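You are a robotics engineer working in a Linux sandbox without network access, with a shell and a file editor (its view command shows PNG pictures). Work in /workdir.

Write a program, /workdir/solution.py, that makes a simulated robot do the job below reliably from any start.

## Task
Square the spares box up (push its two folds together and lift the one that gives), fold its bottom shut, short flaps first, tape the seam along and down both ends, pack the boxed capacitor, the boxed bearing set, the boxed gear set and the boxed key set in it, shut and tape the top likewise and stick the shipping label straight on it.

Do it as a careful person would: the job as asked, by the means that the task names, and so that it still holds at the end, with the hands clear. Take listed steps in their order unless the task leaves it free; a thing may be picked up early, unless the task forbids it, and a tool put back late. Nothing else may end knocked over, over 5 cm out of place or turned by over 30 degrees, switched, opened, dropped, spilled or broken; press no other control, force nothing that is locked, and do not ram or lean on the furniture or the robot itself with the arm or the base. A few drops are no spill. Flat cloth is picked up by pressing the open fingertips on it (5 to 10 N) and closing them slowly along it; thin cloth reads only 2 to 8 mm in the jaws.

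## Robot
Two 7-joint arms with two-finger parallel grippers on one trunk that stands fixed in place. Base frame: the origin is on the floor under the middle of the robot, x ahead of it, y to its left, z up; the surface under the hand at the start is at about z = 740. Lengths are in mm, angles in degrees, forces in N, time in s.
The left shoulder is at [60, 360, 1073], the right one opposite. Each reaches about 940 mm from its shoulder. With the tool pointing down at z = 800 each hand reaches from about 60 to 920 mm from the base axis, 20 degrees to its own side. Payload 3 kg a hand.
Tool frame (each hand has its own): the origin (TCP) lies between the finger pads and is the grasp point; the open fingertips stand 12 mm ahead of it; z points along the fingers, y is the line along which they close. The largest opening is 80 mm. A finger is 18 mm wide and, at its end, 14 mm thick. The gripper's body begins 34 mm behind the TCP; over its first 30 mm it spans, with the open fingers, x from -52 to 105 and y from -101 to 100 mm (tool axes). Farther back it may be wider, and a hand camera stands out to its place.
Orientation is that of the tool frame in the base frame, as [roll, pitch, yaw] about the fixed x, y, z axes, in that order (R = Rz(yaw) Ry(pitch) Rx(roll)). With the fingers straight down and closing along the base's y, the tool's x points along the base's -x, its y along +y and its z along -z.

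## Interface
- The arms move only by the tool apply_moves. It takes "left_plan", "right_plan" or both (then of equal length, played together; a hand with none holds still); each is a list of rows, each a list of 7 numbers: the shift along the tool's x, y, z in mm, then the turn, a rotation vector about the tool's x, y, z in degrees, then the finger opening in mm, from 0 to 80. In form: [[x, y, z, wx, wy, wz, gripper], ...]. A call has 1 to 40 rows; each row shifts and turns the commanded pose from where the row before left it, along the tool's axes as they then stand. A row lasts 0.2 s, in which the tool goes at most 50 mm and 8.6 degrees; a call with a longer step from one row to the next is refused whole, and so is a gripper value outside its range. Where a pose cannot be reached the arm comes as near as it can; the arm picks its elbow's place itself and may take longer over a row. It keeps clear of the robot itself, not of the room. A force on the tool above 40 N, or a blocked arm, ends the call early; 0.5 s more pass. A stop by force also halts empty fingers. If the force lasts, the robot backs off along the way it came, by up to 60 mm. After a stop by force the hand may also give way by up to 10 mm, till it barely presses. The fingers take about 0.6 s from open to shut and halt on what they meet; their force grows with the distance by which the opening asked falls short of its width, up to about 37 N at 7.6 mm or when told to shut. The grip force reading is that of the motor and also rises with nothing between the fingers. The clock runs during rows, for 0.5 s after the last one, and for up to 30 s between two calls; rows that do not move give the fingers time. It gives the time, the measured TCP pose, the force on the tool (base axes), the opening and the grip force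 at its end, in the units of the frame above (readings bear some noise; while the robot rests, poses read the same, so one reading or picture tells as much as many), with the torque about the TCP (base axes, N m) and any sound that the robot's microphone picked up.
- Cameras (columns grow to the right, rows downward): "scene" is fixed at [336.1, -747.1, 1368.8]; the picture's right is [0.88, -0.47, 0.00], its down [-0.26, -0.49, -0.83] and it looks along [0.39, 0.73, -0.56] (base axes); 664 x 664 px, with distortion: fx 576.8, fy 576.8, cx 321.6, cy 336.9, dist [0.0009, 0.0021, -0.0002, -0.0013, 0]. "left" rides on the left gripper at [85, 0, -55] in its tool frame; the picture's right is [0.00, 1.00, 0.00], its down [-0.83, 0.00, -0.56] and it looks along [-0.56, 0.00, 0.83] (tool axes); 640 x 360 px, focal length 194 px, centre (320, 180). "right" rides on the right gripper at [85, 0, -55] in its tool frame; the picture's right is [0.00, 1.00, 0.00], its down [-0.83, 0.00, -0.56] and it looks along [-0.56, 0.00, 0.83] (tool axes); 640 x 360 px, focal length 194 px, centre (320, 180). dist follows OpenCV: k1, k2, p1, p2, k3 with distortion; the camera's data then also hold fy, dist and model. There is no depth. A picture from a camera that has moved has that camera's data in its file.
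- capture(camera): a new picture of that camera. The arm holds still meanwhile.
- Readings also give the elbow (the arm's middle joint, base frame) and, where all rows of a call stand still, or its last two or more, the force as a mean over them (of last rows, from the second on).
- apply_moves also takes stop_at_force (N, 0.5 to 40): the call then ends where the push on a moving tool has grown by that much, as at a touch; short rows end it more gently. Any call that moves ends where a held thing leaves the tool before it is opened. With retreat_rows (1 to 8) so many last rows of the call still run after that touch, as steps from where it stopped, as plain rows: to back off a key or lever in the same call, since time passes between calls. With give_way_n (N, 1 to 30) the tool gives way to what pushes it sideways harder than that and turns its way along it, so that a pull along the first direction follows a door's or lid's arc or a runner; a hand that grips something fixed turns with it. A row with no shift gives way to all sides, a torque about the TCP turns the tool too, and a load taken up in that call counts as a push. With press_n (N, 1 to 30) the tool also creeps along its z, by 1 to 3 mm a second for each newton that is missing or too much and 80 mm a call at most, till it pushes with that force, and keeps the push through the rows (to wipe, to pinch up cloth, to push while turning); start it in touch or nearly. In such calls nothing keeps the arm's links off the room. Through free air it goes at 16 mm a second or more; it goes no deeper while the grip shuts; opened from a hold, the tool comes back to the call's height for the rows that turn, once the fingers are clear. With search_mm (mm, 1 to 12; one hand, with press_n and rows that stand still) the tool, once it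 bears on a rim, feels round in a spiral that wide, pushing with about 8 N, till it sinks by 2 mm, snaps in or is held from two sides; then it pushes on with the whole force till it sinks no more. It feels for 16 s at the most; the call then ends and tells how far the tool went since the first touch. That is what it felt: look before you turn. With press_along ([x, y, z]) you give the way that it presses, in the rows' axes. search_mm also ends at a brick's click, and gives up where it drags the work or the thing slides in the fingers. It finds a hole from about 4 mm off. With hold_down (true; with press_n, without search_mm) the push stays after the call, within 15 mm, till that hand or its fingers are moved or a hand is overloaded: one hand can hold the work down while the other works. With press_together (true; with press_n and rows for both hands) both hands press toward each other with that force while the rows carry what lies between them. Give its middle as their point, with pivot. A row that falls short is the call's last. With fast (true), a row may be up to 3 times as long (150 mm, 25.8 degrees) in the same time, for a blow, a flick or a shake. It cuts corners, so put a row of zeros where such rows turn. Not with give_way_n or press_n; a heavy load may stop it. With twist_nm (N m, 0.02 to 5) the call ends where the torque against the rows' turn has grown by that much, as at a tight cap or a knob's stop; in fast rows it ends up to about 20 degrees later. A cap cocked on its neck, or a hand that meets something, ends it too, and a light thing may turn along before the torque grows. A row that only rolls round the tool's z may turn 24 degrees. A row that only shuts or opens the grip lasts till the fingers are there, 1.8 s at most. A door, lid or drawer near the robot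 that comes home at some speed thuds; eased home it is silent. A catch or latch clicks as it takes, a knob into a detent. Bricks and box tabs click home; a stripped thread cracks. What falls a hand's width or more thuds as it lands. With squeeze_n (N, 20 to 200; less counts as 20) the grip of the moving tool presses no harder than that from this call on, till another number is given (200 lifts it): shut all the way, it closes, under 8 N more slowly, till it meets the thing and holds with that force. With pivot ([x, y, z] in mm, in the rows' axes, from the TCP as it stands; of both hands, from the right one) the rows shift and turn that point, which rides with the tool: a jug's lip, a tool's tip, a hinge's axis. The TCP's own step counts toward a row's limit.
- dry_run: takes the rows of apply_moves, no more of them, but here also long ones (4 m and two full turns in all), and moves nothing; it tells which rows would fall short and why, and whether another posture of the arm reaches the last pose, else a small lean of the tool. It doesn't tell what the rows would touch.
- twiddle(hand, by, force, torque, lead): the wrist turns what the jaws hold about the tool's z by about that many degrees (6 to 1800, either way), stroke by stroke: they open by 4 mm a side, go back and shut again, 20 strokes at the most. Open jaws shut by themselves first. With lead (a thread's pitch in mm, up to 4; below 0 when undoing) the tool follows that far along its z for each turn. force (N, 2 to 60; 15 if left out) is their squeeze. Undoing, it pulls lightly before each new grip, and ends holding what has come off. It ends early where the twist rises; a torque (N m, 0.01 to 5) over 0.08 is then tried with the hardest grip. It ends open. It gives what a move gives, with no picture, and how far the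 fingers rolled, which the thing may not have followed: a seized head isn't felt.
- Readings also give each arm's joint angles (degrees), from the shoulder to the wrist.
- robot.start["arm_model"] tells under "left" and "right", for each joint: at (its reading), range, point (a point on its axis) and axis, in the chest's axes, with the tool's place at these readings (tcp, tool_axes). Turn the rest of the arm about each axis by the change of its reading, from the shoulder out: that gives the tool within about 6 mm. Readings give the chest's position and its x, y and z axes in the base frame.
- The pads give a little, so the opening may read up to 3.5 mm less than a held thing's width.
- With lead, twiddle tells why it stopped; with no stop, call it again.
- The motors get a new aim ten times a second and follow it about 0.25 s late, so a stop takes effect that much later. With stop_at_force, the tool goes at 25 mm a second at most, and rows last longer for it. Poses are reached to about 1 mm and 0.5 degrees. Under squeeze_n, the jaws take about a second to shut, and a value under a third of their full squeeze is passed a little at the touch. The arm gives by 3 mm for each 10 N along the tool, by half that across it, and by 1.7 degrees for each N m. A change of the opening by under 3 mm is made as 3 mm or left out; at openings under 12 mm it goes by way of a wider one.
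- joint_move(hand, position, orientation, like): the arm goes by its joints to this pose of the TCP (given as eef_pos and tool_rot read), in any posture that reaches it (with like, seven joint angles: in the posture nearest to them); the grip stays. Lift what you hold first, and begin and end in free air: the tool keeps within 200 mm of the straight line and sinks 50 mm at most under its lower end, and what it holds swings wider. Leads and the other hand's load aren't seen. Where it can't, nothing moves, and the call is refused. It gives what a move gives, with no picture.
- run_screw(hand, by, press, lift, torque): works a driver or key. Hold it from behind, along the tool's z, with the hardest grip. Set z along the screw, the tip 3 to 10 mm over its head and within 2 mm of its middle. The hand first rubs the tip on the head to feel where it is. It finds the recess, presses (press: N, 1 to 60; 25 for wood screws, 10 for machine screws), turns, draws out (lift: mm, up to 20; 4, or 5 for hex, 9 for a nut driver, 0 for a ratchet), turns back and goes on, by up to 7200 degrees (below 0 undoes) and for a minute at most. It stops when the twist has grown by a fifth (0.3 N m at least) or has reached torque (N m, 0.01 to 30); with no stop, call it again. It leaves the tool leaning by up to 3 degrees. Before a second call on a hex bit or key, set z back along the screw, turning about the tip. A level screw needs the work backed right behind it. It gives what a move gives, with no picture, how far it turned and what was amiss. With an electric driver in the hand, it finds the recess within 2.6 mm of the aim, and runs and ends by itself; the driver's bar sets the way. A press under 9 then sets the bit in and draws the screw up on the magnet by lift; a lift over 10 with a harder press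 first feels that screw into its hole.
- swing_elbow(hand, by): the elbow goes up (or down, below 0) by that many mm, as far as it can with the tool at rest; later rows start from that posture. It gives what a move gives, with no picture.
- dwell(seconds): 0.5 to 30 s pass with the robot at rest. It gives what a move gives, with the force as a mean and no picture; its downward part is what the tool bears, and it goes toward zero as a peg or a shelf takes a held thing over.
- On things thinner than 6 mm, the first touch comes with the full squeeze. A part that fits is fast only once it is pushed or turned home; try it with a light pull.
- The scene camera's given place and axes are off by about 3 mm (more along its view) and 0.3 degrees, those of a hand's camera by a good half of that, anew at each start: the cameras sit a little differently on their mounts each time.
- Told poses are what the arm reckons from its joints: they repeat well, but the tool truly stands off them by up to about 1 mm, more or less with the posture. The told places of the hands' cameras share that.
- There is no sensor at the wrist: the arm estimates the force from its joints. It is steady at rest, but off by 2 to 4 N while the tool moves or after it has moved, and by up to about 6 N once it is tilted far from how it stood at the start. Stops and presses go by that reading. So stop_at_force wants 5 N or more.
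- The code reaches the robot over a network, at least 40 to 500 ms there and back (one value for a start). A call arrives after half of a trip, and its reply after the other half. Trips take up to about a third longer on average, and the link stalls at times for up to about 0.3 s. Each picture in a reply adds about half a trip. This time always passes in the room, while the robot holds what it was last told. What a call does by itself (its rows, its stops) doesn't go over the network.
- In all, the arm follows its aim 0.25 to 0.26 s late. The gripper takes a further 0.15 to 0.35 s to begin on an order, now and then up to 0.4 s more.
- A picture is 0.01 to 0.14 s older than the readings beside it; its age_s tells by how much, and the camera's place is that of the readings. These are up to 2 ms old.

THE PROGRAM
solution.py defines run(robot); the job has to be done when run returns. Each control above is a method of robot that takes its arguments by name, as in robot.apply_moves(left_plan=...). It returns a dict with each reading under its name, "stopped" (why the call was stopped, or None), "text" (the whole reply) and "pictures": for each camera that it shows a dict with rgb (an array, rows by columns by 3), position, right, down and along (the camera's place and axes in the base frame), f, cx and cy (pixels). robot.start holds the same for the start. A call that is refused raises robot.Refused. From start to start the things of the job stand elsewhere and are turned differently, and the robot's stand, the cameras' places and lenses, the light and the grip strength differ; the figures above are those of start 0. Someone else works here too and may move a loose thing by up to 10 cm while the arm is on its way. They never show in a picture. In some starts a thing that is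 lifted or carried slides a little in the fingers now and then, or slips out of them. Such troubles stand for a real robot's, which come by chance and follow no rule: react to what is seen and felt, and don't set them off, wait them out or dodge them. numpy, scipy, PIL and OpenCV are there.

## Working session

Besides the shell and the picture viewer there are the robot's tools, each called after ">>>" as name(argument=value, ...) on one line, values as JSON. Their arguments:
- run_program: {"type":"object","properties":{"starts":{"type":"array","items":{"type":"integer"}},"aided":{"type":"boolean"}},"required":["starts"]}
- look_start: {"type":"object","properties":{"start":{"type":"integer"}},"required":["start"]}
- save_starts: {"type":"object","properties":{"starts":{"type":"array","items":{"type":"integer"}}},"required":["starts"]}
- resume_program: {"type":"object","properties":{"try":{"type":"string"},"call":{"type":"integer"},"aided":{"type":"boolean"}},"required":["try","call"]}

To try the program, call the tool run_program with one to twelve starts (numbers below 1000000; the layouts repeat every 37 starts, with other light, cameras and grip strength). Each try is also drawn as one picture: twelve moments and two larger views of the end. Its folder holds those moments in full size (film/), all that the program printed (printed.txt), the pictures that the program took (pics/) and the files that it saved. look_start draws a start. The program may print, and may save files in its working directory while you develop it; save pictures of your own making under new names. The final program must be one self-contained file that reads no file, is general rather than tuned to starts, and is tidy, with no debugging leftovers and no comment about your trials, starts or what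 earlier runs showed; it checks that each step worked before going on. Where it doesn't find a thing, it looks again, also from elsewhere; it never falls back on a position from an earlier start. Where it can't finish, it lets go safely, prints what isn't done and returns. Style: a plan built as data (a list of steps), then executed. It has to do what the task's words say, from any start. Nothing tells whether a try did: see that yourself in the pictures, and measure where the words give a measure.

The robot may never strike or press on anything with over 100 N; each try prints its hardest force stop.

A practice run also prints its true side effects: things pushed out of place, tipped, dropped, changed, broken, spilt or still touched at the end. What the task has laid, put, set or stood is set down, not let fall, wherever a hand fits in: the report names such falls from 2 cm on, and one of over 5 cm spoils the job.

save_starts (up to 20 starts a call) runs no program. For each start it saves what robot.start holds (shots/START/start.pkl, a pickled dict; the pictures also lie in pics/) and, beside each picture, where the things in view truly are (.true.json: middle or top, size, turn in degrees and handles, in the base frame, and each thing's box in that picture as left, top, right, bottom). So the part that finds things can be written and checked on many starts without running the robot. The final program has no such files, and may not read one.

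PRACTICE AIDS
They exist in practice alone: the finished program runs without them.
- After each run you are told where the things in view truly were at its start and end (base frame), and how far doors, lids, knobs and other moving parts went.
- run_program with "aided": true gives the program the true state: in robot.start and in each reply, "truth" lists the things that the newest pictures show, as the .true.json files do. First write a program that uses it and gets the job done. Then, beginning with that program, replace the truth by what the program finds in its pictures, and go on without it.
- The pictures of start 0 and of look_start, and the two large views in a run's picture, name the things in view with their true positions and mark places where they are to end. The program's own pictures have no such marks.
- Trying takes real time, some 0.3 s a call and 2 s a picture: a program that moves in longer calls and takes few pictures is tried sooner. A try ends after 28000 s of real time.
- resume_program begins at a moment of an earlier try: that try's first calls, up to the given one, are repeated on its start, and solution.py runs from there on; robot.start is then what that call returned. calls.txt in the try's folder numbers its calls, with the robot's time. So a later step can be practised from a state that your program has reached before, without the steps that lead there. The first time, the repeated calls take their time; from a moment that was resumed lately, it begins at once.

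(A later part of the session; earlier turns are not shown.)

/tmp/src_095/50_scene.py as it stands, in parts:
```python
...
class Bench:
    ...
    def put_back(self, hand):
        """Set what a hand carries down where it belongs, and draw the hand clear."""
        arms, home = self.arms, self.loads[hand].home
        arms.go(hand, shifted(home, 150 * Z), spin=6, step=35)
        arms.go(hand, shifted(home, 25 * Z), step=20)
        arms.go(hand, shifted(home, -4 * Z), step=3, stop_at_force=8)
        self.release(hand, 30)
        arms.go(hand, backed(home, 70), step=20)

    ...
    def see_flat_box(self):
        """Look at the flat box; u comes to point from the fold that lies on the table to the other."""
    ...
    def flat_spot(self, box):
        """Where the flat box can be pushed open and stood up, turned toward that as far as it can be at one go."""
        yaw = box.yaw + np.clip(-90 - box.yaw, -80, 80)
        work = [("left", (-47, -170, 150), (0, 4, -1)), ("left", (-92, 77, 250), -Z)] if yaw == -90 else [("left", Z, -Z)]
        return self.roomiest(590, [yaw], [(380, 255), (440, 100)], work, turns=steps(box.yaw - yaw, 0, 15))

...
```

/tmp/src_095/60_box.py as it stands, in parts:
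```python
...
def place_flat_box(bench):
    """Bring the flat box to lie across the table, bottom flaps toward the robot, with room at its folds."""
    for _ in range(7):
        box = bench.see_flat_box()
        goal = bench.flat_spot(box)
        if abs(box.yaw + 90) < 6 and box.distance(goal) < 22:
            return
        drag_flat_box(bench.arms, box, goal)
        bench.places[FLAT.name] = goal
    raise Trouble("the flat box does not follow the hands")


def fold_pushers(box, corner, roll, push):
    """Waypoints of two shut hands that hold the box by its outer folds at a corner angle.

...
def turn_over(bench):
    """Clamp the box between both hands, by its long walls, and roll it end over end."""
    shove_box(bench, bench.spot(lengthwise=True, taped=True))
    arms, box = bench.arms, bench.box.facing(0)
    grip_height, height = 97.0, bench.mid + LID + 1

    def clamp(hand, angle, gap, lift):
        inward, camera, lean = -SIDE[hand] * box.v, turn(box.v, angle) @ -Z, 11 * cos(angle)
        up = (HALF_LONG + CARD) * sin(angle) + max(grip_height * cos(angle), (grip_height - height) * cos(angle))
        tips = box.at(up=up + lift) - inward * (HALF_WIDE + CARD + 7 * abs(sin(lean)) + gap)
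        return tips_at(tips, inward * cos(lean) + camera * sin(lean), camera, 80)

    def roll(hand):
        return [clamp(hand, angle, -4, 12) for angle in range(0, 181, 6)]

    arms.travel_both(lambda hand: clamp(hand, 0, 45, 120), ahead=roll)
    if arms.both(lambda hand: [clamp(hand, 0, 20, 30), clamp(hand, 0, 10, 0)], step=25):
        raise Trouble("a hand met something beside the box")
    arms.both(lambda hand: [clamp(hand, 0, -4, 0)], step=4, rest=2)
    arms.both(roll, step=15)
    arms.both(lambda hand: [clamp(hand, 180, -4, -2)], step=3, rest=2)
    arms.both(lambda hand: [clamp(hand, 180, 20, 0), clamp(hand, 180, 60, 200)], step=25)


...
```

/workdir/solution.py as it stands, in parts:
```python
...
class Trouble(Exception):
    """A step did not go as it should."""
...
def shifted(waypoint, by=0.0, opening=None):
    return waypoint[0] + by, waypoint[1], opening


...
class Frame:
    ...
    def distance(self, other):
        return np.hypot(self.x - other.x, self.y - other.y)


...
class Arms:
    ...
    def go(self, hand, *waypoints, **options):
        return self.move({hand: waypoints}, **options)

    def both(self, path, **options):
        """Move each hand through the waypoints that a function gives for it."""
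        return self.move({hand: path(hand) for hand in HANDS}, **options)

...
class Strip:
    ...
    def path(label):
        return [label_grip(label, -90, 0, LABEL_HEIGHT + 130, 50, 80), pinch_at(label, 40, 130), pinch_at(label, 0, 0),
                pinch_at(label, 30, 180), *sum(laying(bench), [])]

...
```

View /workdir/v/f188.png

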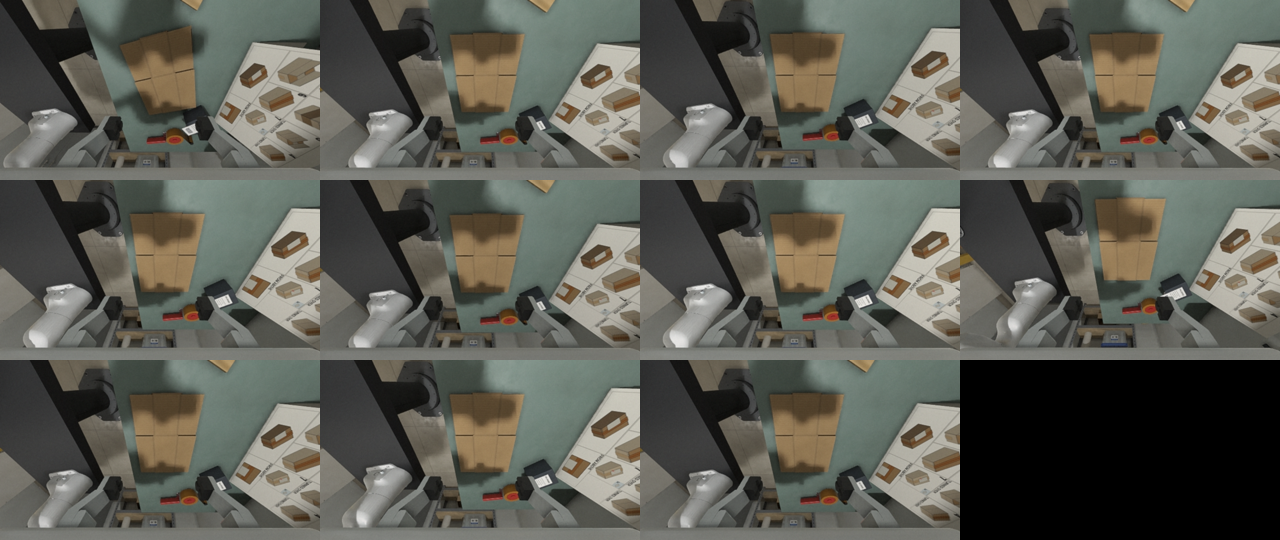

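```bash
cd /workdir && python3 - <<'E'
import sys
sys.path.insert(0,'dev'); from ed import sub
sub('60_box.py','''    """Bring the flat box to lie across the table, bottom flaps toward the robot, with room at its folds."""
    for _ in range(7):
        box = bench.see_flat_box()
        goal = bench.flat_spot(box)
        if abs(box.yaw + 90) < 6 and box.distance(goal) < 22:
            return
''','''    """Bring the flat box to lie across the table, bottom flaps toward the robot, with room at its folds.

    Several places may be about as good, so any will do that has been chosen for it while it lay that way.
    """
    places = []
    for _ in range(7):
        box = bench.see_flat_box()
        goal = bench.flat_spot(box)
        if abs(box.yaw + 90) < 6:
            places.append(goal)
            if min(map(box.distance, places)) < 22:
                return
''')
sub('50_scene.py','''        """Set what a hand carries down where it belongs, and draw the hand clear."""
''','''        """Set what a hand carries down where it belongs, and draw the hand clear. It may have slid down in the jaws."""
''')
sub('50_scene.py','''        arms.go(hand, shifted(home, 25 * Z), step=20)
        arms.go(hand, shifted(home, -4 * Z), step=3, stop_at_force=8)
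''','''        arms.go(hand, shifted(home, 55 * Z), step=20)
        if not arms.go(hand, shifted(home, 25 * Z), step=4, stop_at_force=20):
            arms.go(hand, shifted(home, -4 * Z), step=3, stop_at_force=8)
''')
sub('60_box.py','''    if arms.both(lambda hand: [clamp(hand, 0, 20, 30), clamp(hand, 0, 10, 0)], step=25):
        raise Trouble("a hand met something beside the box")
''','''    arms.both(lambda hand: [clamp(hand, 0, 20, 30), clamp(hand, 0, 10, 0)], step=25)
''')
E
dev/build.sh final && md5sum solution.py && diff /tmp/solution_096.py solution.py; awk 'length>130' solution.py | wc -l
```

```text
8887cec4e6c31aff957cdac55c567221  solution.py
917c917
<         """Set what a hand carries down where it belongs, and draw the hand clear."""
---
>         """Set what a hand carries down where it belongs, and draw the hand clear. It may have slid down in the jaws."""
920,921c920,922
<         arms.go(hand, shifted(home, 25 * Z), step=20)
<         arms.go(hand, shifted(home, -4 * Z), step=3, stop_at_force=8)
---
>         arms.go(hand, shifted(home, 55 * Z), step=20)
>         if not arms.go(hand, shifted(home, 25 * Z), step=4, stop_at_force=20):
>             arms.go(hand, shifted(home, -4 * Z), step=3, stop_at_force=8)
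1167c1168,1172
<     """Bring the flat box to lie across the table, bottom flaps toward the robot, with room at its folds."""
---
>     """Bring the flat box to lie across the table, bottom flaps toward the robot, with room at its folds.
> 
>     Several places may be about as good, so any will do that has been chosen for it while it lay that way.
>     """
>     places = []
1171,1172c1176,1179
<         if abs(box.yaw + 90) < 6 and box.distance(goal) < 22:
<             return
---
>         if abs(box.yaw + 90) < 6:
>             places.append(goal)
>             if min(map(box.distance, places)) < 22:
>                 return
1388,1389c1395
<     if arms.both(lambda hand: [clamp(hand, 0, 20, 30), clamp(hand, 0, 10, 0)], step=25):
<         raise Trouble("a hand met something beside the box")
---
>     arms.both(lambda hand: [clamp(hand, 0, 20, 30), clamp(hand, 0, 10, 0)], step=25)
0
```

>>> run_program(starts=[196,197,198,199,200,201,202,203,204,205,206,207])

```text
start 196: the program ran to its end; ended at 1061 s after 446 calls; force stops 0; side effects: none; picture: runs/098_start196/film.png
truly, at the start (base frame, mm): spares box middle [686.0, -75.0, 742.0], turned -101.0 degrees; boxed capacitor middle [808.0, 199.0, 767.0], turned 79.0 degrees; spares box inside top [642.0, -66.0, 818.0], turned -101.0 degrees; boxed bearing set middle [828.0, 299.0, 766.0], turned 85.0 degrees; boxed gear set middle [705.0, 216.0, 769.0], turned 74.0 degrees; boxed key set middle [714.0, 317.0, 765.0], turned 91.0 degrees; shipping label middle [901.0, -320.0, 815.0], turned -79.0 degrees; picking board middle [761.0, 256.0, 746.0], turned 82.0 degrees; spares box back wall middle [657.0, -222.0, 751.0], turned to 178.0 degrees (shut 90.0, open 0.0); spares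 box right wall middle [650.0, -257.0, 744.0], turned to 2.0 degrees (shut 90.0, open 0.0); spares box back top flap middle [744.0, -240.0, 751.0], turned to 0.0 degrees (shut 90.0, open 0.0); spares box back bottom flap middle [570.0, -205.0, 751.0], turned to 0.0 degrees (shut 90.0, open 0.0); spares box right bottom flap middle [567.0, -240.0, 744.0], turned to -0.0 degrees (shut 90.0, open 0.0); spares box left wall middle [693.0, -41.0, 748.0], turned to 2.0 degrees (shut 90.0, open 0.0); spares box front top flap middle [773.0, -93.0, 742.0], turned to 0.0 degrees (shut 90.0, open 0.0); red tape gun middle [667.0, -408.0, 769.0], turned -4.0 degrees
truly, at the end (base frame, mm): spares box middle [614.0, -103.0, 792.0], turned -176.0 degrees; shipping label middle [608.0, -58.0, 845.0], turned -86.0 degrees; spares box front top flap middle [612.0, -65.0, 843.0], turned to 90.3 degrees (shut 90.0, open 0.0); spares box back top flap middle [606.0, 12.0, 843.0], turned to 90.2 degrees (shut 90.0, open 0.0); spares box right top flap middle [536.0, -31.0, 839.0], turned to 90.0 degrees (shut 90.0, open 0.0); spares box left top flap middle [683.0, -21.0, 839.0], turned to 90.0 degrees (shut 90.0, open 0.0); spares box back wall middle [604.0, 50.0, 792.0], turned to 90.2 degrees (shut 90.0, open 0.0); spares box right wall middle [497.0, -33.0, 792.0], turned to 89.8 degrees (shut 90.0, open 0.0); spares box left wall middle [721.0, -19.0, 792.0], turned to 89.8 degrees (shut 90.0, open 0.0); picking board middle [761.0, 256.0, 746.0], turned 82.0 degrees
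truly, parts that move: spares box back wall turns from 90 (shut) to 0 (open) degrees: 178 at the start, 46.4 to 178 on the way, 90.2 at the end; spares box right wall turns from 90 (shut) to 0 (open) degrees: 2 at the start, 2 to 133.6 on the way, 89.8 at the end; spares box back top flap turns from 90 (shut) to 0 (open) degrees: 0 at the start, -60.7 to 90.3 on the way, 90.2 at the end; spares box back bottom flap turns from 90 (shut) to 0 (open) degrees: 0 at the start, -9.6 to 90.3 on the way, 90 at the end; spares box right bottom flap turns from 90 (shut) to 0 (open) degrees: -0 at the start, -0.5 to 114.4 on the way, 89.7 at the end; spares box left wall turns from 90 (shut) to 0 (open) degrees: 2 at the start, 2 to 133.6 on the way, 89.8 at the end; spares box front top flap turns from 90 (shut) to 0 (open) degrees: 0 at the start, -61 to 90.3 on the way, 90.3 at the end; spares box left bottom flap turns from 90 (shut) to 0 (open) degrees: 0 at the start, -2.1 to 115.3 on the way, 89.7 at the end
The box is packed, taped and labelled.

start 197: the program ran to its end; ended at 1202 s after 442 calls; force stops 0; side effects: none; picture: runs/098_start197/film.png
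truly, at the start (base frame, mm): spares box middle [672.0, -16.0, 742.0], turned -91.0 degrees; boxed capacitor middle [815.0, 426.0, 767.0], turned -133.0 degrees; spares box inside top [628.0, -16.0, 818.0], turned -91.0 degrees; boxed bearing set middle [746.0, 351.0, 766.0], turned -127.0 degrees; boxed gear set middle [894.0, 357.0, 769.0], turned -138.0 degrees; boxed key set middle [833.0, 276.0, 765.0], turned -121.0 degrees; shipping label middle [928.0, -318.0, 815.0], turned -77.0 degrees; spares box back wall middle [671.0, -166.0, 751.0], turned to 178.0 degrees (shut 90.0, open 0.0); spares box back bottom flap middle [582.0, -165.0, 751.0], turned to 0.0 degrees (shut 90.0, open 0.0); spares box back top flap middle [760.0, -167.0, 751.0], turned to 0.0 degrees (shut 90.0, open 0.0); spares box front bottom flap middle [584.0, -15.0, 742.0], turned to 0.0 degrees (shut 90.0, open 0.0); red tape gun middle [681.0, -473.0, 769.0], turned 3.0 degrees; spares box left wall middle [673.0, 19.0, 748.0], turned to 2.0 degrees (shut 90.0, open 0.0); spares box front top flap middle [761.0, -17.0, 742.0], turned to 0.0 degrees (shut 90.0, open 0.0); spares box left bottom flap middle [588.0, 20.0, 748.0], turned to 0.0 degrees (shut 90.0, open 0.0); picking board middle [825.0, 353.0, 746.0], turned -130.0 degrees
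truly, at the end (base frame, mm): spares box middle [612.0, -102.0, 792.0], turned -178.0 degrees; shipping label middle [608.0, -55.0, 845.0], turned -88.0 degrees; spares box back top flap middle [608.0, 13.0, 843.0], turned to 90.2 degrees (shut 90.0, open 0.0); spares box front top flap middle [611.0, -64.0, 843.0], turned to 90.3 degrees (shut 90.0, open 0.0); spares box right top flap middle [536.0, -28.0, 839.0], turned to 90.0 degrees (shut 90.0, open 0.0); spares box left top flap middle [683.0, -23.0, 839.0], turned to 90.0 degrees (shut 90.0, open 0.0); spares box back wall middle [607.0, 51.0, 792.0], turned to 90.2 degrees (shut 90.0, open 0.0); spares box right wall middle [498.0, -29.0, 792.0], turned to 89.8 degrees (shut 90.0, open 0.0); spares box left wall middle [721.0, -22.0, 792.0], turned to 89.8 degrees (shut 90.0, open 0.0)
truly, parts that move: spares box back wall turns from 90 (shut) to 0 (open) degrees: 178 at the start, 46.1 to 178 on the way, 90.2 at the end; spares box back bottom flap turns from 90 (shut) to 0 (open) degrees: 0 at the start, -8.5 to 90.3 on the way, 90 at the end; spares box back top flap turns from 90 (shut) to 0 (open) degrees: 0 at the start, -60.7 to 90.3 on the way, 90.2 at the end; spares box front bottom flap turns from 90 (shut) to 0 (open) degrees: 0 at the start, -0.6 to 90.3 on the way, 90 at the end; spares box left wall turns from 90 (shut) to 0 (open) degrees: 2 at the start, 2 to 133.9 on the way, 89.8 at the end; spares box front top flap turns from 90 (shut) to 0 (open) degrees: 0 at the start, -61.1 to 90.3 on the way, 90.3 at the end; spares box left bottom flap turns from 90 (shut) to 0 (open) degrees: 0 at the start, -2.4 to 115.1 on the way, 89.7 at the end; spares box left top flap turns from 90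 (shut) to 0 (open) degrees: 0 at the start, 0 to 115 on the way, 90 at the end
The box is packed, taped and labelled.

start 198: the program ran to its end; ended at 997 s after 447 calls; force stops 0; side effects: none; picture: runs/098_start198/film.png
truly, at the start (base frame, mm): spares box middle [525.0, -120.0, 742.0], turned -90.0 degrees; boxed capacitor middle [696.0, 230.0, 767.0], turned 147.0 degrees; spares box inside top [480.0, -120.0, 818.0], turned -90.0 degrees; boxed bearing set middle [610.0, 286.0, 766.0], turned 152.0 degrees; boxed gear set middle [641.0, 141.0, 769.0], turned 142.0 degrees; boxed key set middle [551.0, 188.0, 765.0], turned 159.0 degrees; shipping label middle [749.0, -345.0, 815.0], turned -90.0 degrees; spares box back top flap middle [614.0, -270.0, 751.0], turned to 0.0 degrees (shut 90.0, open 0.0); spares box right top flap middle [610.0, -305.0, 744.0], turned to -0.0 degrees (shut 90.0, open 0.0); spares box back wall middle [525.0, -270.0, 751.0], turned to 178.0 degrees (shut 90.0, open 0.0); label feeder middle [775.0, -345.0, 777.0], turned -90.0 degrees; spares box right wall middle [525.0, -305.0, 744.0], turned to 2.0 degrees (shut 90.0, open 0.0); spares box front top flap middle [614.0, -120.0, 742.0], turned to 0.0 degrees (shut 90.0, open 0.0); picking board middle [625.0, 208.0, 746.0], turned 150.0 degrees; spares box left top flap middle [610.0, -85.0, 748.0], turned to 0.0 degrees (shut 90.0, open 0.0); spares box back bottom flap middle [436.0, -270.0, 751.0], turned to 0.0 degrees (shut 90.0, open 0.0)
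truly, at the end (base frame, mm): spares box middle [624.0, -132.0, 792.0], turned -176.0 degrees; shipping label middle [619.0, -88.0, 845.0], turned -86.0 degrees; spares box front top flap middle [621.0, -94.0, 843.0], turned to 90.0 degrees (shut 90.0, open 0.0); spares box back top flap middle [615.0, -17.0, 843.0], turned to 90.0 degrees (shut 90.0, open 0.0); spares box right top flap middle [545.0, -61.0, 839.0], turned to 89.7 degrees (shut 90.0, open 0.0); spares box left top flap middle [692.0, -51.0, 839.0], turned to 89.7 degrees (shut 90.0, open 0.0); spares box back wall middle [612.0, 21.0, 792.0], turned to 90.5 degrees (shut 90.0, open 0.0); spares box right wall middle [507.0, -63.0, 792.0], turned to 89.5 degrees (shut 90.0, open 0.0); spares box left wall middle [730.0, -48.0, 792.0], turned to 89.5 degrees (shut 90.0, open 0.0); spares box front bottom flap middle [621.0, -94.0, 742.0], turned to 90.0 degrees (shut 90.0, open 0.0); picking board middle [625.0, 208.0, 746.0], turned 150.0 degrees; label feeder middle [775.0, -345.0, 777.0], turned -90.0 degrees
truly, parts that move: spares box back top flap turns from 90 (shut) to 0 (open) degrees: 0 at the start, -61.2 to 90 on the way, 90 at the end; spares box right top flap turns from 90 (shut) to 0 (open) degrees: -0 at the start, -1.5 to 114.4 on the way, 89.7 at the end; spares box back wall turns from 90 (shut) to 0 (open) degrees: 178 at the start, 45.8 to 178 on the way, 90.5 at the end; spares box right wall turns from 90 (shut) to 0 (open) degrees: 2 at the start, 2 to 134.2 on the way, 89.5 at the end; spares box front top flap turns from 90 (shut) to 0 (open) degrees: 0 at the start, -61.3 to 90.3 on the way, 90 at the end; spares box left top flap turns from 90 (shut) to 0 (open) degrees: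 0 at the start, 0 to 115 on the way, 89.7 at the end; spares box back bottom flap turns from 90 (shut) to 0 (open) degrees: 0 at the start, -4 to 90 on the way, 90 at the end; spares box right bottom flap turns from 90 (shut) to 0 (open) degrees: -0 at the start, -1.1 to 114.7 on the way, 89.7 at the end
The box is packed, taped and labelled.

start 199: the program ran to its end; ended at 1070 s after 467 calls; force stops 0; side effects: none; picture: runs/098_start199/film.png
truly, at the start (base frame, mm): spares box middle [733.0, -152.0, 742.0], turned -98.0 degrees; boxed capacitor middle [764.0, 121.0, 767.0], turned -31.0 degrees; spares box inside top [689.0, -145.0, 818.0], turned -98.0 degrees; boxed bearing set middle [851.0, 69.0, 766.0], turned -26.0 degrees; boxed gear set middle [815.0, 213.0, 769.0], turned -36.0 degrees; boxed key set middle [908.0, 169.0, 765.0], turned -19.0 degrees; shipping label middle [889.0, -390.0, 815.0], turned -90.0 degrees; spares box back bottom flap middle [623.0, -287.0, 751.0], turned to 0.0 degrees (shut 90.0, open 0.0); spares box right bottom flap middle [622.0, -322.0, 744.0], turned to -0.0 degrees (shut 90.0, open 0.0); spares box front bottom flap middle [645.0, -139.0, 742.0], turned to 0.0 degrees (shut 90.0, open 0.0); spares box back wall middle [711.0, -300.0, 751.0], turned to 178.0 degrees (shut 90.0, open 0.0); spares box right wall middle [706.0, -335.0, 744.0], turned to 2.0 degrees (shut 90.0, open 0.0); spares box left bottom flap middle [654.0, -104.0, 748.0], turned to 0.0 degrees (shut 90.0, open 0.0); spares box left wall middle [738.0, -117.0, 748.0], turned to 2.0 degrees (shut 90.0, open 0.0); red tape gun middle [678.0, -492.0, 769.0], turned 3.0 degrees; spares box back top flap middle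 [799.0, -313.0, 751.0], turned to 0.0 degrees (shut 90.0, open 0.0)
truly, at the end (base frame, mm): spares box middle [623.0, -171.0, 792.0], turned 176.0 degrees; shipping label middle [628.0, -127.0, 845.0], turned -95.0 degrees; spares box front top flap middle [626.0, -133.0, 843.0], turned to 90.2 degrees (shut 90.0, open 0.0); spares box back top flap middle [631.0, -56.0, 843.0], turned to 90.1 degrees (shut 90.0, open 0.0); spares box right top flap middle [555.0, -89.0, 839.0], turned to 89.9 degrees (shut 90.0, open 0.0); spares box left top flap middle [702.0, -100.0, 839.0], turned to 89.9 degrees (shut 90.0, open 0.0); spares box back wall middle [633.0, -18.0, 792.0], turned to 90.5 degrees (shut 90.0, open 0.0); spares box right wall middle [517.0, -86.0, 792.0], turned to 89.5 degrees (shut 90.0, open 0.0); spares box left wall middle [740.0, -103.0, 792.0], turned to 89.5 degrees (shut 90.0, open 0.0); spares box front bottom flap middle [626.0, -133.0, 742.0], turned to 90.0 degrees (shut 90.0, open 0.0); picking board middle [834.0, 146.0, 746.0], turned -28.0 degrees
truly, parts that move: spares box back bottom flap turns from 90 (shut) to 0 (open) degrees: 0 at the start, -9.6 to 90.2 on the way, 90 at the end; spares box right bottom flap turns from 90 (shut) to 0 (open) degrees: -0 at the start, -1.3 to 114.5 on the way, 89.7 at the end; spares box front bottom flap turns from 90 (shut) to 0 (open) degrees: 0 at the start, -0.4 to 90.3 on the way, 90 at the end; spares box back wall turns from 90 (shut) to 0 (open) degrees: 178 at the start, 45.7 to 178 on the way, 90.5 at the end; spares box right wall turns from 90 (shut) to 0 (open) degrees: 2 at the start, 2 to 134.3 on the way, 89.5 at the end; spares box left bottom flap turns from 90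 (shut) to 0 (open) degrees: 0 at the start, -2.7 to 114.8 on the way, 89.7 at the end; spares box left wall turns from 90 (shut) to 0 (open) degrees: 2 at the start, 2 to 134.3 on the way, 89.5 at the end; spares box back top flap turns from 90 (shut) to 0 (open) degrees: 0 at the start, -61.3 to 90.2 on the way, 90.1 at the end
pack the capacitor: the hand missed the capacitor
The box is packed, taped and labelled.

start 200: the program ran to its end; ended at 1015 s after 451 calls; force stops 0; side effects: none; picture: runs/098_start200/film.png
truly, at the start (base frame, mm): spares box middle [548.0, 139.0, 742.0], turned -20.0 degrees; boxed capacitor middle [734.0, 396.0, 767.0], turned 110.0 degrees; spares box inside top [533.0, 98.0, 818.0], turned -20.0 degrees; boxed bearing set middle [700.0, 492.0, 766.0], turned 115.0 degrees; boxed gear set middle [636.0, 358.0, 769.0], turned 105.0 degrees; boxed key set middle [593.0, 450.0, 765.0], turned 121.0 degrees; shipping label middle [788.0, -138.0, 815.0], turned -104.0 degrees; spares box left bottom flap middle [486.0, 72.0, 748.0], turned to 0.0 degrees (shut 90.0, open 0.0); spares box front bottom flap middle [517.0, 56.0, 742.0], turned to 0.0 degrees (shut 90.0, open 0.0); spares box back bottom flap middle [658.0, 4.0, 751.0], turned to 0.0 degrees (shut 90.0, open 0.0); spares box left top flap middle [544.0, 231.0, 748.0], turned to 0.0 degrees (shut 90.0, open 0.0); spares box left wall middle [515.0, 152.0, 748.0], turned to 2.0 degrees (shut 90.0, open 0.0); spares box front top flap middle [579.0, 223.0, 742.0], turned to 0.0 degrees (shut 90.0, open 0.0); spares box back wall middle [689.0, 88.0, 751.0], turned to 178.0 degrees (shut 90.0, open 0.0); picking board middle [664.0,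 421.0, 746.0], turned 113.0 degrees; label feeder middle [813.0, -144.0, 777.0], turned -104.0 degrees
truly, at the end (base frame, mm): spares box middle [556.0, 77.0, 792.0], turned 179.0 degrees; shipping label middle [559.0, 124.0, 845.0], turned -91.0 degrees; spares box front top flap middle [557.0, 115.0, 843.0], turned to 90.1 degrees (shut 90.0, open 0.0); spares box back top flap middle [558.0, 193.0, 843.0], turned to 90.0 degrees (shut 90.0, open 0.0); spares box right top flap middle [484.0, 155.0, 839.0], turned to 89.8 degrees (shut 90.0, open 0.0); spares box left top flap middle [631.0, 153.0, 839.0], turned to 89.8 degrees (shut 90.0, open 0.0); spares box back wall middle [559.0, 231.0, 792.0], turned to 90.1 degrees (shut 90.0, open 0.0); spares box right wall middle [446.0, 156.0, 792.0], turned to 89.9 degrees (shut 90.0, open 0.0); spares box left wall middle [669.0, 152.0, 792.0], turned to 89.9 degrees (shut 90.0, open 0.0); spares box back bottom flap middle [558.0, 193.0, 742.0], turned to 90.0 degrees (shut 90.0, open 0.0); picking board middle [664.0, 421.0, 746.0], turned 113.0 degrees
truly, parts that move: spares box left bottom flap turns from 90 (shut) to 0 (open) degrees: 0 at the start, -2.5 to 114.6 on the way, 89.7 at the end; spares box front bottom flap turns from 90 (shut) to 0 (open) degrees: 0 at the start, -0.3 to 90.3 on the way, 90 at the end; spares box back bottom flap turns from 90 (shut) to 0 (open) degrees: 0 at the start, -9 to 90.2 on the way, 90 at the end; spares box left top flap turns from 90 (shut) to 0 (open) degrees: 0 at the start, 0 to 115 on the way, 89.8 at the end; spares box left wall turns from 90 (shut) to 0 (open) degrees: 2 at the start, 2 to 134.6 on the way, 89.9 at the end; spares box front top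 flap turns from 90 (shut) to 0 (open) degrees: 0 at the start, -61.2 to 90.2 on the way, 90.1 at the end; spares box back wall turns from 90 (shut) to 0 (open) degrees: 178 at the start, 45.4 to 178 on the way, 90.1 at the end; spares box back top flap turns from 90 (shut) to 0 (open) degrees: 0 at the start, -60.9 to 90.1 on the way, 90 at the end
The box is packed, taped and labelled.

start 201: the program ran to its end; ended at 1132 s after 446 calls; force stops 0; side effects: none; picture: runs/098_start201/film.png
truly, at the start (base frame, mm): boxed capacitor middle [573.0, 406.0, 767.0], turned -104.0 degrees; spares box inside top [643.0, 41.0, 818.0], turned -133.0 degrees; boxed bearing set middle [548.0, 307.0, 766.0], turned -99.0 degrees; boxed gear set middle [676.0, 382.0, 769.0], turned -109.0 degrees; boxed key set middle [660.0, 281.0, 765.0], turned -93.0 degrees; shipping label middle [876.0, -267.0, 815.0], turned -125.0 degrees; spares box right bottom flap middle [487.0, -67.0, 744.0], turned to -0.0 degrees (shut 90.0, open 0.0); spares box back bottom flap middle [508.0, -39.0, 751.0], turned to 0.0 degrees (shut 90.0, open 0.0); spares box right wall middle [549.0, -125.0, 744.0], turned to 2.0 degrees (shut 90.0, open 0.0); spares box back wall middle [573.0, -99.0, 751.0], turned to 178.0 degrees (shut 90.0, open 0.0); picking board middle [617.0, 345.0, 746.0], turned -102.0 degrees; spares box right top flap middle [611.0, -183.0, 744.0], turned to -0.0 degrees (shut 90.0, open 0.0); spares box back top flap middle [638.0, -160.0, 751.0], turned to 0.0 degrees (shut 90.0, open 0.0); spares box front bottom flap middle [610.0, 71.0, 742.0], turned to 0.0 degrees (shut 90.0, open 0.0); spares box left bottom flap middle [637.0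, 94.0, 748.0], turned to 0.0 degrees (shut 90.0, open 0.0); spares box left wall middle [699.0, 36.0, 748.0], turned to 2.0 degrees (shut 90.0, open 0.0)
truly, at the end (base frame, mm): spares box middle [598.0, -52.0, 792.0], turned 180.0 degrees; shipping label middle [598.0, -8.0, 845.0], turned -90.0 degrees; spares box front top flap middle [598.0, -14.0, 843.0], turned to 90.0 degrees (shut 90.0, open 0.0); spares box back top flap middle [592.0, 63.0, 843.0], turned to 90.0 degrees (shut 90.0, open 0.0); spares box right top flap middle [522.0, 26.0, 839.0], turned to 89.7 degrees (shut 90.0, open 0.0); spares box left top flap middle [669.0, 23.0, 839.0], turned to 89.7 degrees (shut 90.0, open 0.0); spares box back wall middle [592.0, 101.0, 792.0], turned to 92.5 degrees (shut 90.0, open 0.0); spares box right wall middle [483.0, 24.0, 792.0], turned to 87.5 degrees (shut 90.0, open 0.0); spares box left wall middle [707.0, 25.0, 792.0], turned to 87.5 degrees (shut 90.0, open 0.0); spares box front bottom flap middle [598.0, -14.0, 742.0], turned to 90.0 degrees (shut 90.0, open 0.0); picking board middle [617.0, 345.0, 746.0], turned -102.0 degrees
truly, parts that move: spares box right bottom flap turns from 90 (shut) to 0 (open) degrees: -0 at the start, -1.2 to 115.1 on the way, 89.7 at the end; spares box back bottom flap turns from 90 (shut) to 0 (open) degrees: 0 at the start, -7.8 to 90 on the way, 90 at the end; spares box right wall turns from 90 (shut) to 0 (open) degrees: 2 at the start, 2 to 132.7 on the way, 87.5 at the end; spares box back wall turns from 90 (shut) to 0 (open) degrees: 178 at the start, 47.3 to 178 on the way, 92.5 at the end; spares box right top flap turns from 90 (shut) to 0 (open) degrees: -0 at the start, -1.3 to 114.1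 on the way, 89.7 at the end; spares box back top flap turns from 90 (shut) to 0 (open) degrees: 0 at the start, -60.8 to 90.1 on the way, 90 at the end; spares box front bottom flap turns from 90 (shut) to 0 (open) degrees: 0 at the start, -0.2 to 90.3 on the way, 90 at the end; spares box left bottom flap turns from 90 (shut) to 0 (open) degrees: 0 at the start, -3.8 to 114.6 on the way, 89.7 at the end
The box is packed, taped and labelled.

start 202: the program ran to its end; ended at 1183 s after 436 calls; force stops 0; side effects: none; picture: runs/098_start202/film.png
truly, at the start (base frame, mm): spares box middle [726.0, -21.0, 742.0], turned -84.0 degrees; boxed capacitor middle [707.0, 300.0, 767.0], turned -79.0 degrees; spares box inside top [682.0, -25.0, 818.0], turned -84.0 degrees; boxed bearing set middle [726.0, 200.0, 766.0], turned -74.0 degrees; boxed gear set middle [810.0, 322.0, 769.0], turned -84.0 degrees; boxed key set middle [838.0, 224.0, 765.0], turned -68.0 degrees; shipping label middle [949.0, -295.0, 815.0], turned -90.0 degrees; spares box back bottom flap middle [653.0, -179.0, 751.0], turned to 0.0 degrees (shut 90.0, open 0.0); spares box back wall middle [741.0, -170.0, 751.0], turned to 178.0 degrees (shut 90.0, open 0.0); red tape gun middle [736.0, -440.0, 769.0], turned 0.0 degrees; spares box back top flap middle [830.0, -161.0, 751.0], turned to 0.0 degrees (shut 90.0, open 0.0); spares box front bottom flap middle [638.0, -30.0, 742.0], turned to 0.0 degrees (shut 90.0, open 0.0); picking board middle [772.0, 264.0, 746.0], turned -77.0 degrees; spares box left bottom flap middle [638.0, 5.0, 748.0], turned to 0.0 degrees (shut 90.0, open 0.0); spares box left wall middle [722.0, 14.0, 748.0], turned to 2.0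 degrees (shut 90.0, open 0.0); spares box front top flap middle [814.0, -12.0, 742.0], turned to 0.0 degrees (shut 90.0, open 0.0)
truly, at the end (base frame, mm): spares box middle [643.0, -78.0, 792.0], turned 166.0 degrees; shipping label middle [652.0, -32.0, 845.0], turned -105.0 degrees; spares box front top flap middle [652.0, -41.0, 843.0], turned to 90.2 degrees (shut 90.0, open 0.0); spares box back top flap middle [671.0, 34.0, 843.0], turned to 90.2 degrees (shut 90.0, open 0.0); spares box right top flap middle [590.0, 15.0, 839.0], turned to 89.9 degrees (shut 90.0, open 0.0); spares box left top flap middle [733.0, -21.0, 839.0], turned to 89.9 degrees (shut 90.0, open 0.0); spares box back wall middle [680.0, 71.0, 792.0], turned to 90.3 degrees (shut 90.0, open 0.0); spares box right wall middle [553.0, 24.0, 792.0], turned to 89.7 degrees (shut 90.0, open 0.0); spares box left wall middle [770.0, -30.0, 792.0], turned to 89.7 degrees (shut 90.0, open 0.0); picking board middle [772.0, 264.0, 746.0], turned -77.0 degrees
truly, parts that move: spares box back bottom flap turns from 90 (shut) to 0 (open) degrees: 0 at the start, -10.1 to 90.3 on the way, 90 at the end; spares box back wall turns from 90 (shut) to 0 (open) degrees: 178 at the start, 46.2 to 178 on the way, 90.3 at the end; spares box back top flap turns from 90 (shut) to 0 (open) degrees: 0 at the start, -60.7 to 90.3 on the way, 90.2 at the end; spares box front bottom flap turns from 90 (shut) to 0 (open) degrees: 0 at the start, -0.4 to 90.3 on the way, 90 at the end; spares box left bottom flap turns from 90 (shut) to 0 (open) degrees: 0 at the start, -2.9 to 114.6 on the way, 89.7 at the end; spares box left wall turns from 90 (shut) to 0 (open) degrees: 2 at the start, 2 to 133.8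 on the way, 89.7 at the end; spares box front top flap turns from 90 (shut) to 0 (open) degrees: 0 at the start, -61 to 90.3 on the way, 90.2 at the end; spares box left top flap turns from 90 (shut) to 0 (open) degrees: 0 at the start, 0 to 114.2 on the way, 89.9 at the end
The box is packed, taped and labelled.

start 203: the program ran to its end; ended at 1143 s after 459 calls; force stops 0; side effects: none; picture: runs/098_start203/film.png
truly, at the start (base frame, mm): spares box middle [583.0, -135.0, 742.0], turned -96.0 degrees; boxed capacitor middle [724.0, 195.0, 767.0], turned -167.0 degrees; spares box inside top [538.0, -131.0, 818.0], turned -96.0 degrees; boxed bearing set middle [624.0, 172.0, 766.0], turned -162.0 degrees; boxed gear set middle [750.0, 93.0, 769.0], turned -172.0 degrees; boxed key set middle [653.0, 61.0, 765.0], turned -155.0 degrees; shipping label middle [797.0, -350.0, 815.0], turned -95.0 degrees; picking board middle [690.0, 129.0, 746.0], turned -164.0 degrees; spares box back wall middle [567.0, -285.0, 751.0], turned to 178.0 degrees (shut 90.0, open 0.0); spares box back top flap middle [656.0, -294.0, 751.0], turned to 0.0 degrees (shut 90.0, open 0.0); spares box right wall middle [564.0, -320.0, 744.0], turned to 2.0 degrees (shut 90.0, open 0.0); spares box right top flap middle [648.0, -328.0, 744.0], turned to -0.0 degrees (shut 90.0, open 0.0); spares box back bottom flap middle [479.0, -275.0, 751.0], turned to 0.0 degrees (shut 90.0, open 0.0); spares box right bottom flap middle [479.0, -311.0, 744.0], turned to -0.0 degrees (shut 90.0, open 0.0); red tape gun middle [571.0, -505.0, 769.0], turned -11.0 degrees; label feeder middle [823.0, -353.0, 777.0], turned -95.0 degrees
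truly, at the end (base frame, mm): spares box middle [651.0, -209.0, 792.0], turned 174.0 degrees; shipping label middle [654.0, -164.0, 845.0], turned -96.0 degrees; spares box front top flap middle [654.0, -171.0, 843.0], turned to 89.5 degrees (shut 90.0, open 0.0); spares box back top flap middle [661.0, -94.0, 843.0], turned to 89.9 degrees (shut 90.0, open 0.0); spares box right top flap middle [584.0, -125.0, 839.0], turned to 89.7 degrees (shut 90.0, open 0.0); spares box left top flap middle [731.0, -140.0, 839.0], turned to 89.7 degrees (shut 90.0, open 0.0); spares box back wall middle [665.0, -56.0, 792.0], turned to 90.4 degrees (shut 90.0, open 0.0); spares box right wall middle [546.0, -121.0, 792.0], turned to 89.6 degrees (shut 90.0, open 0.0); spares box front bottom flap middle [654.0, -171.0, 742.0], turned to 90.0 degrees (shut 90.0, open 0.0); picking board middle [690.0, 129.0, 746.0], turned -164.0 degrees; label feeder middle [823.0, -353.0, 777.0], turned -95.0 degrees; red tape gun middle [575.0, -507.0, 769.0], turned -10.0 degrees
truly, parts that move: spares box back wall turns from 90 (shut) to 0 (open) degrees: 178 at the start, 45.6 to 178 on the way, 90.4 at the end; spares box back top flap turns from 90 (shut) to 0 (open) degrees: 0 at the start, -60.7 to 90 on the way, 89.9 at the end; spares box right wall turns from 90 (shut) to 0 (open) degrees: 2 at the start, 2 to 134.4 on the way, 89.6 at the end; spares box right top flap turns from 90 (shut) to 0 (open) degrees: -0 at the start, -0.3 to 114.4 on the way, 89.7 at the end; spares box back bottom flap turns from 90 (shut) to 0 (open) degrees: 0 at the start, -8 to 90.3 on the way, 90 at the end; spares box right bottom flap turns from 90 (shut) to 0 (open) degrees: -0 at the start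, -2.3 to 115.4 on the way, 89.7 at the end; spares box front bottom flap turns from 90 (shut) to 0 (open) degrees: 0 at the start, -0.6 to 90.3 on the way, 90 at the end; spares box left bottom flap turns from 90 (shut) to 0 (open) degrees: 0 at the start, -1.5 to 114.7 on the way, 89.7 at the end
The box is packed, taped and labelled.

start 204: the program ran to its end; ended at 1036 s after 453 calls; force stops 0; side effects: none; picture: runs/098_start204/film.png
truly, at the start (base frame, mm): spares box middle [604.0, -53.0, 742.0], turned -108.0 degrees; boxed capacitor middle [739.0, 405.0, 767.0], turned 145.0 degrees; spares box inside top [562.0, -39.0, 818.0], turned -108.0 degrees; boxed bearing set middle [656.0, 464.0, 766.0], turned 150.0 degrees; boxed gear set middle [681.0, 318.0, 769.0], turned 140.0 degrees; boxed key set middle [593.0, 368.0, 765.0], turned 156.0 degrees; shipping label middle [837.0, -269.0, 815.0], turned -90.0 degrees; spares box back top flap middle [643.0, -223.0, 751.0], turned to 0.0 degrees (shut 90.0, open 0.0); spares box back wall middle [558.0, -196.0, 751.0], turned to 178.0 degrees (shut 90.0, open 0.0); spares box front top flap middle [689.0, -80.0, 742.0], turned to 0.0 degrees (shut 90.0, open 0.0); spares box left top flap middle [696.0, -45.0, 748.0], turned to 0.0 degrees (shut 90.0, open 0.0); spares box left wall middle [615.0, -19.0, 748.0], turned to 2.0 degrees (shut 90.0, open 0.0); spares box right top flap middle [629.0, -255.0, 744.0], turned to -0.0 degrees (shut 90.0, open 0.0); spares box right wall middle [548.0, -229.0, 744.0], turned to 2.0 degrees (shut 90.0, open 0.0); spares box back bottom flap middle [474.0, -169.0, 751.0], turned to 0.0 degrees (shut 90.0, open 0.0); spares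 box front bottom flap middle [519.0, -26.0, 742.0], turned to 0.0 degrees (shut 90.0, open 0.0)
truly, at the end (base frame, mm): spares box middle [608.0, -99.0, 792.0], turned -177.0 degrees; shipping label middle [607.0, -55.0, 845.0], turned -87.0 degrees; spares box front top flap middle [606.0, -61.0, 843.0], turned to 90.0 degrees (shut 90.0, open 0.0); spares box back top flap middle [602.0, 16.0, 843.0], turned to 90.2 degrees (shut 90.0, open 0.0); spares box right top flap middle [530.0, -26.0, 839.0], turned to 89.9 degrees (shut 90.0, open 0.0); spares box left top flap middle [677.0, -18.0, 839.0], turned to 89.9 degrees (shut 90.0, open 0.0); spares box back wall middle [600.0, 55.0, 792.0], turned to 90.2 degrees (shut 90.0, open 0.0); spares box right wall middle [492.0, -28.0, 792.0], turned to 89.8 degrees (shut 90.0, open 0.0); spares box left wall middle [715.0, -16.0, 792.0], turned to 89.8 degrees (shut 90.0, open 0.0); spares box front bottom flap middle [606.0, -61.0, 742.0], turned to 90.0 degrees (shut 90.0, open 0.0)
truly, parts that move: spares box back top flap turns from 90 (shut) to 0 (open) degrees: 0 at the start, -61.2 to 90.3 on the way, 90.2 at the end; spares box back wall turns from 90 (shut) to 0 (open) degrees: 178 at the start, 45 to 178 on the way, 90.2 at the end; spares box front top flap turns from 90 (shut) to 0 (open) degrees: 0 at the start, -61.2 to 90.3 on the way, 90 at the end; spares box left top flap turns from 90 (shut) to 0 (open) degrees: 0 at the start, 0 to 114.4 on the way, 89.9 at the end; spares box left wall turns from 90 (shut) to 0 (open) degrees: 2 at the start, 2 to 135 on the way, 89.8 at the end; spares box right top flap turns from 90 (shut) to 0 (open) degrees: -0 at the start, -1.2 to 114.8 on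 the way, 89.9 at the end; spares box right wall turns from 90 (shut) to 0 (open) degrees: 2 at the start, 2 to 135 on the way, 89.8 at the end; spares box back bottom flap turns from 90 (shut) to 0 (open) degrees: 0 at the start, -6.9 to 90.3 on the way, 90 at the end
The box is packed, taped and labelled.

start 205: the program ran to its end; ended at 1110 s after 491 calls; force stops 0; side effects: none; picture: runs/098_start205/film.png
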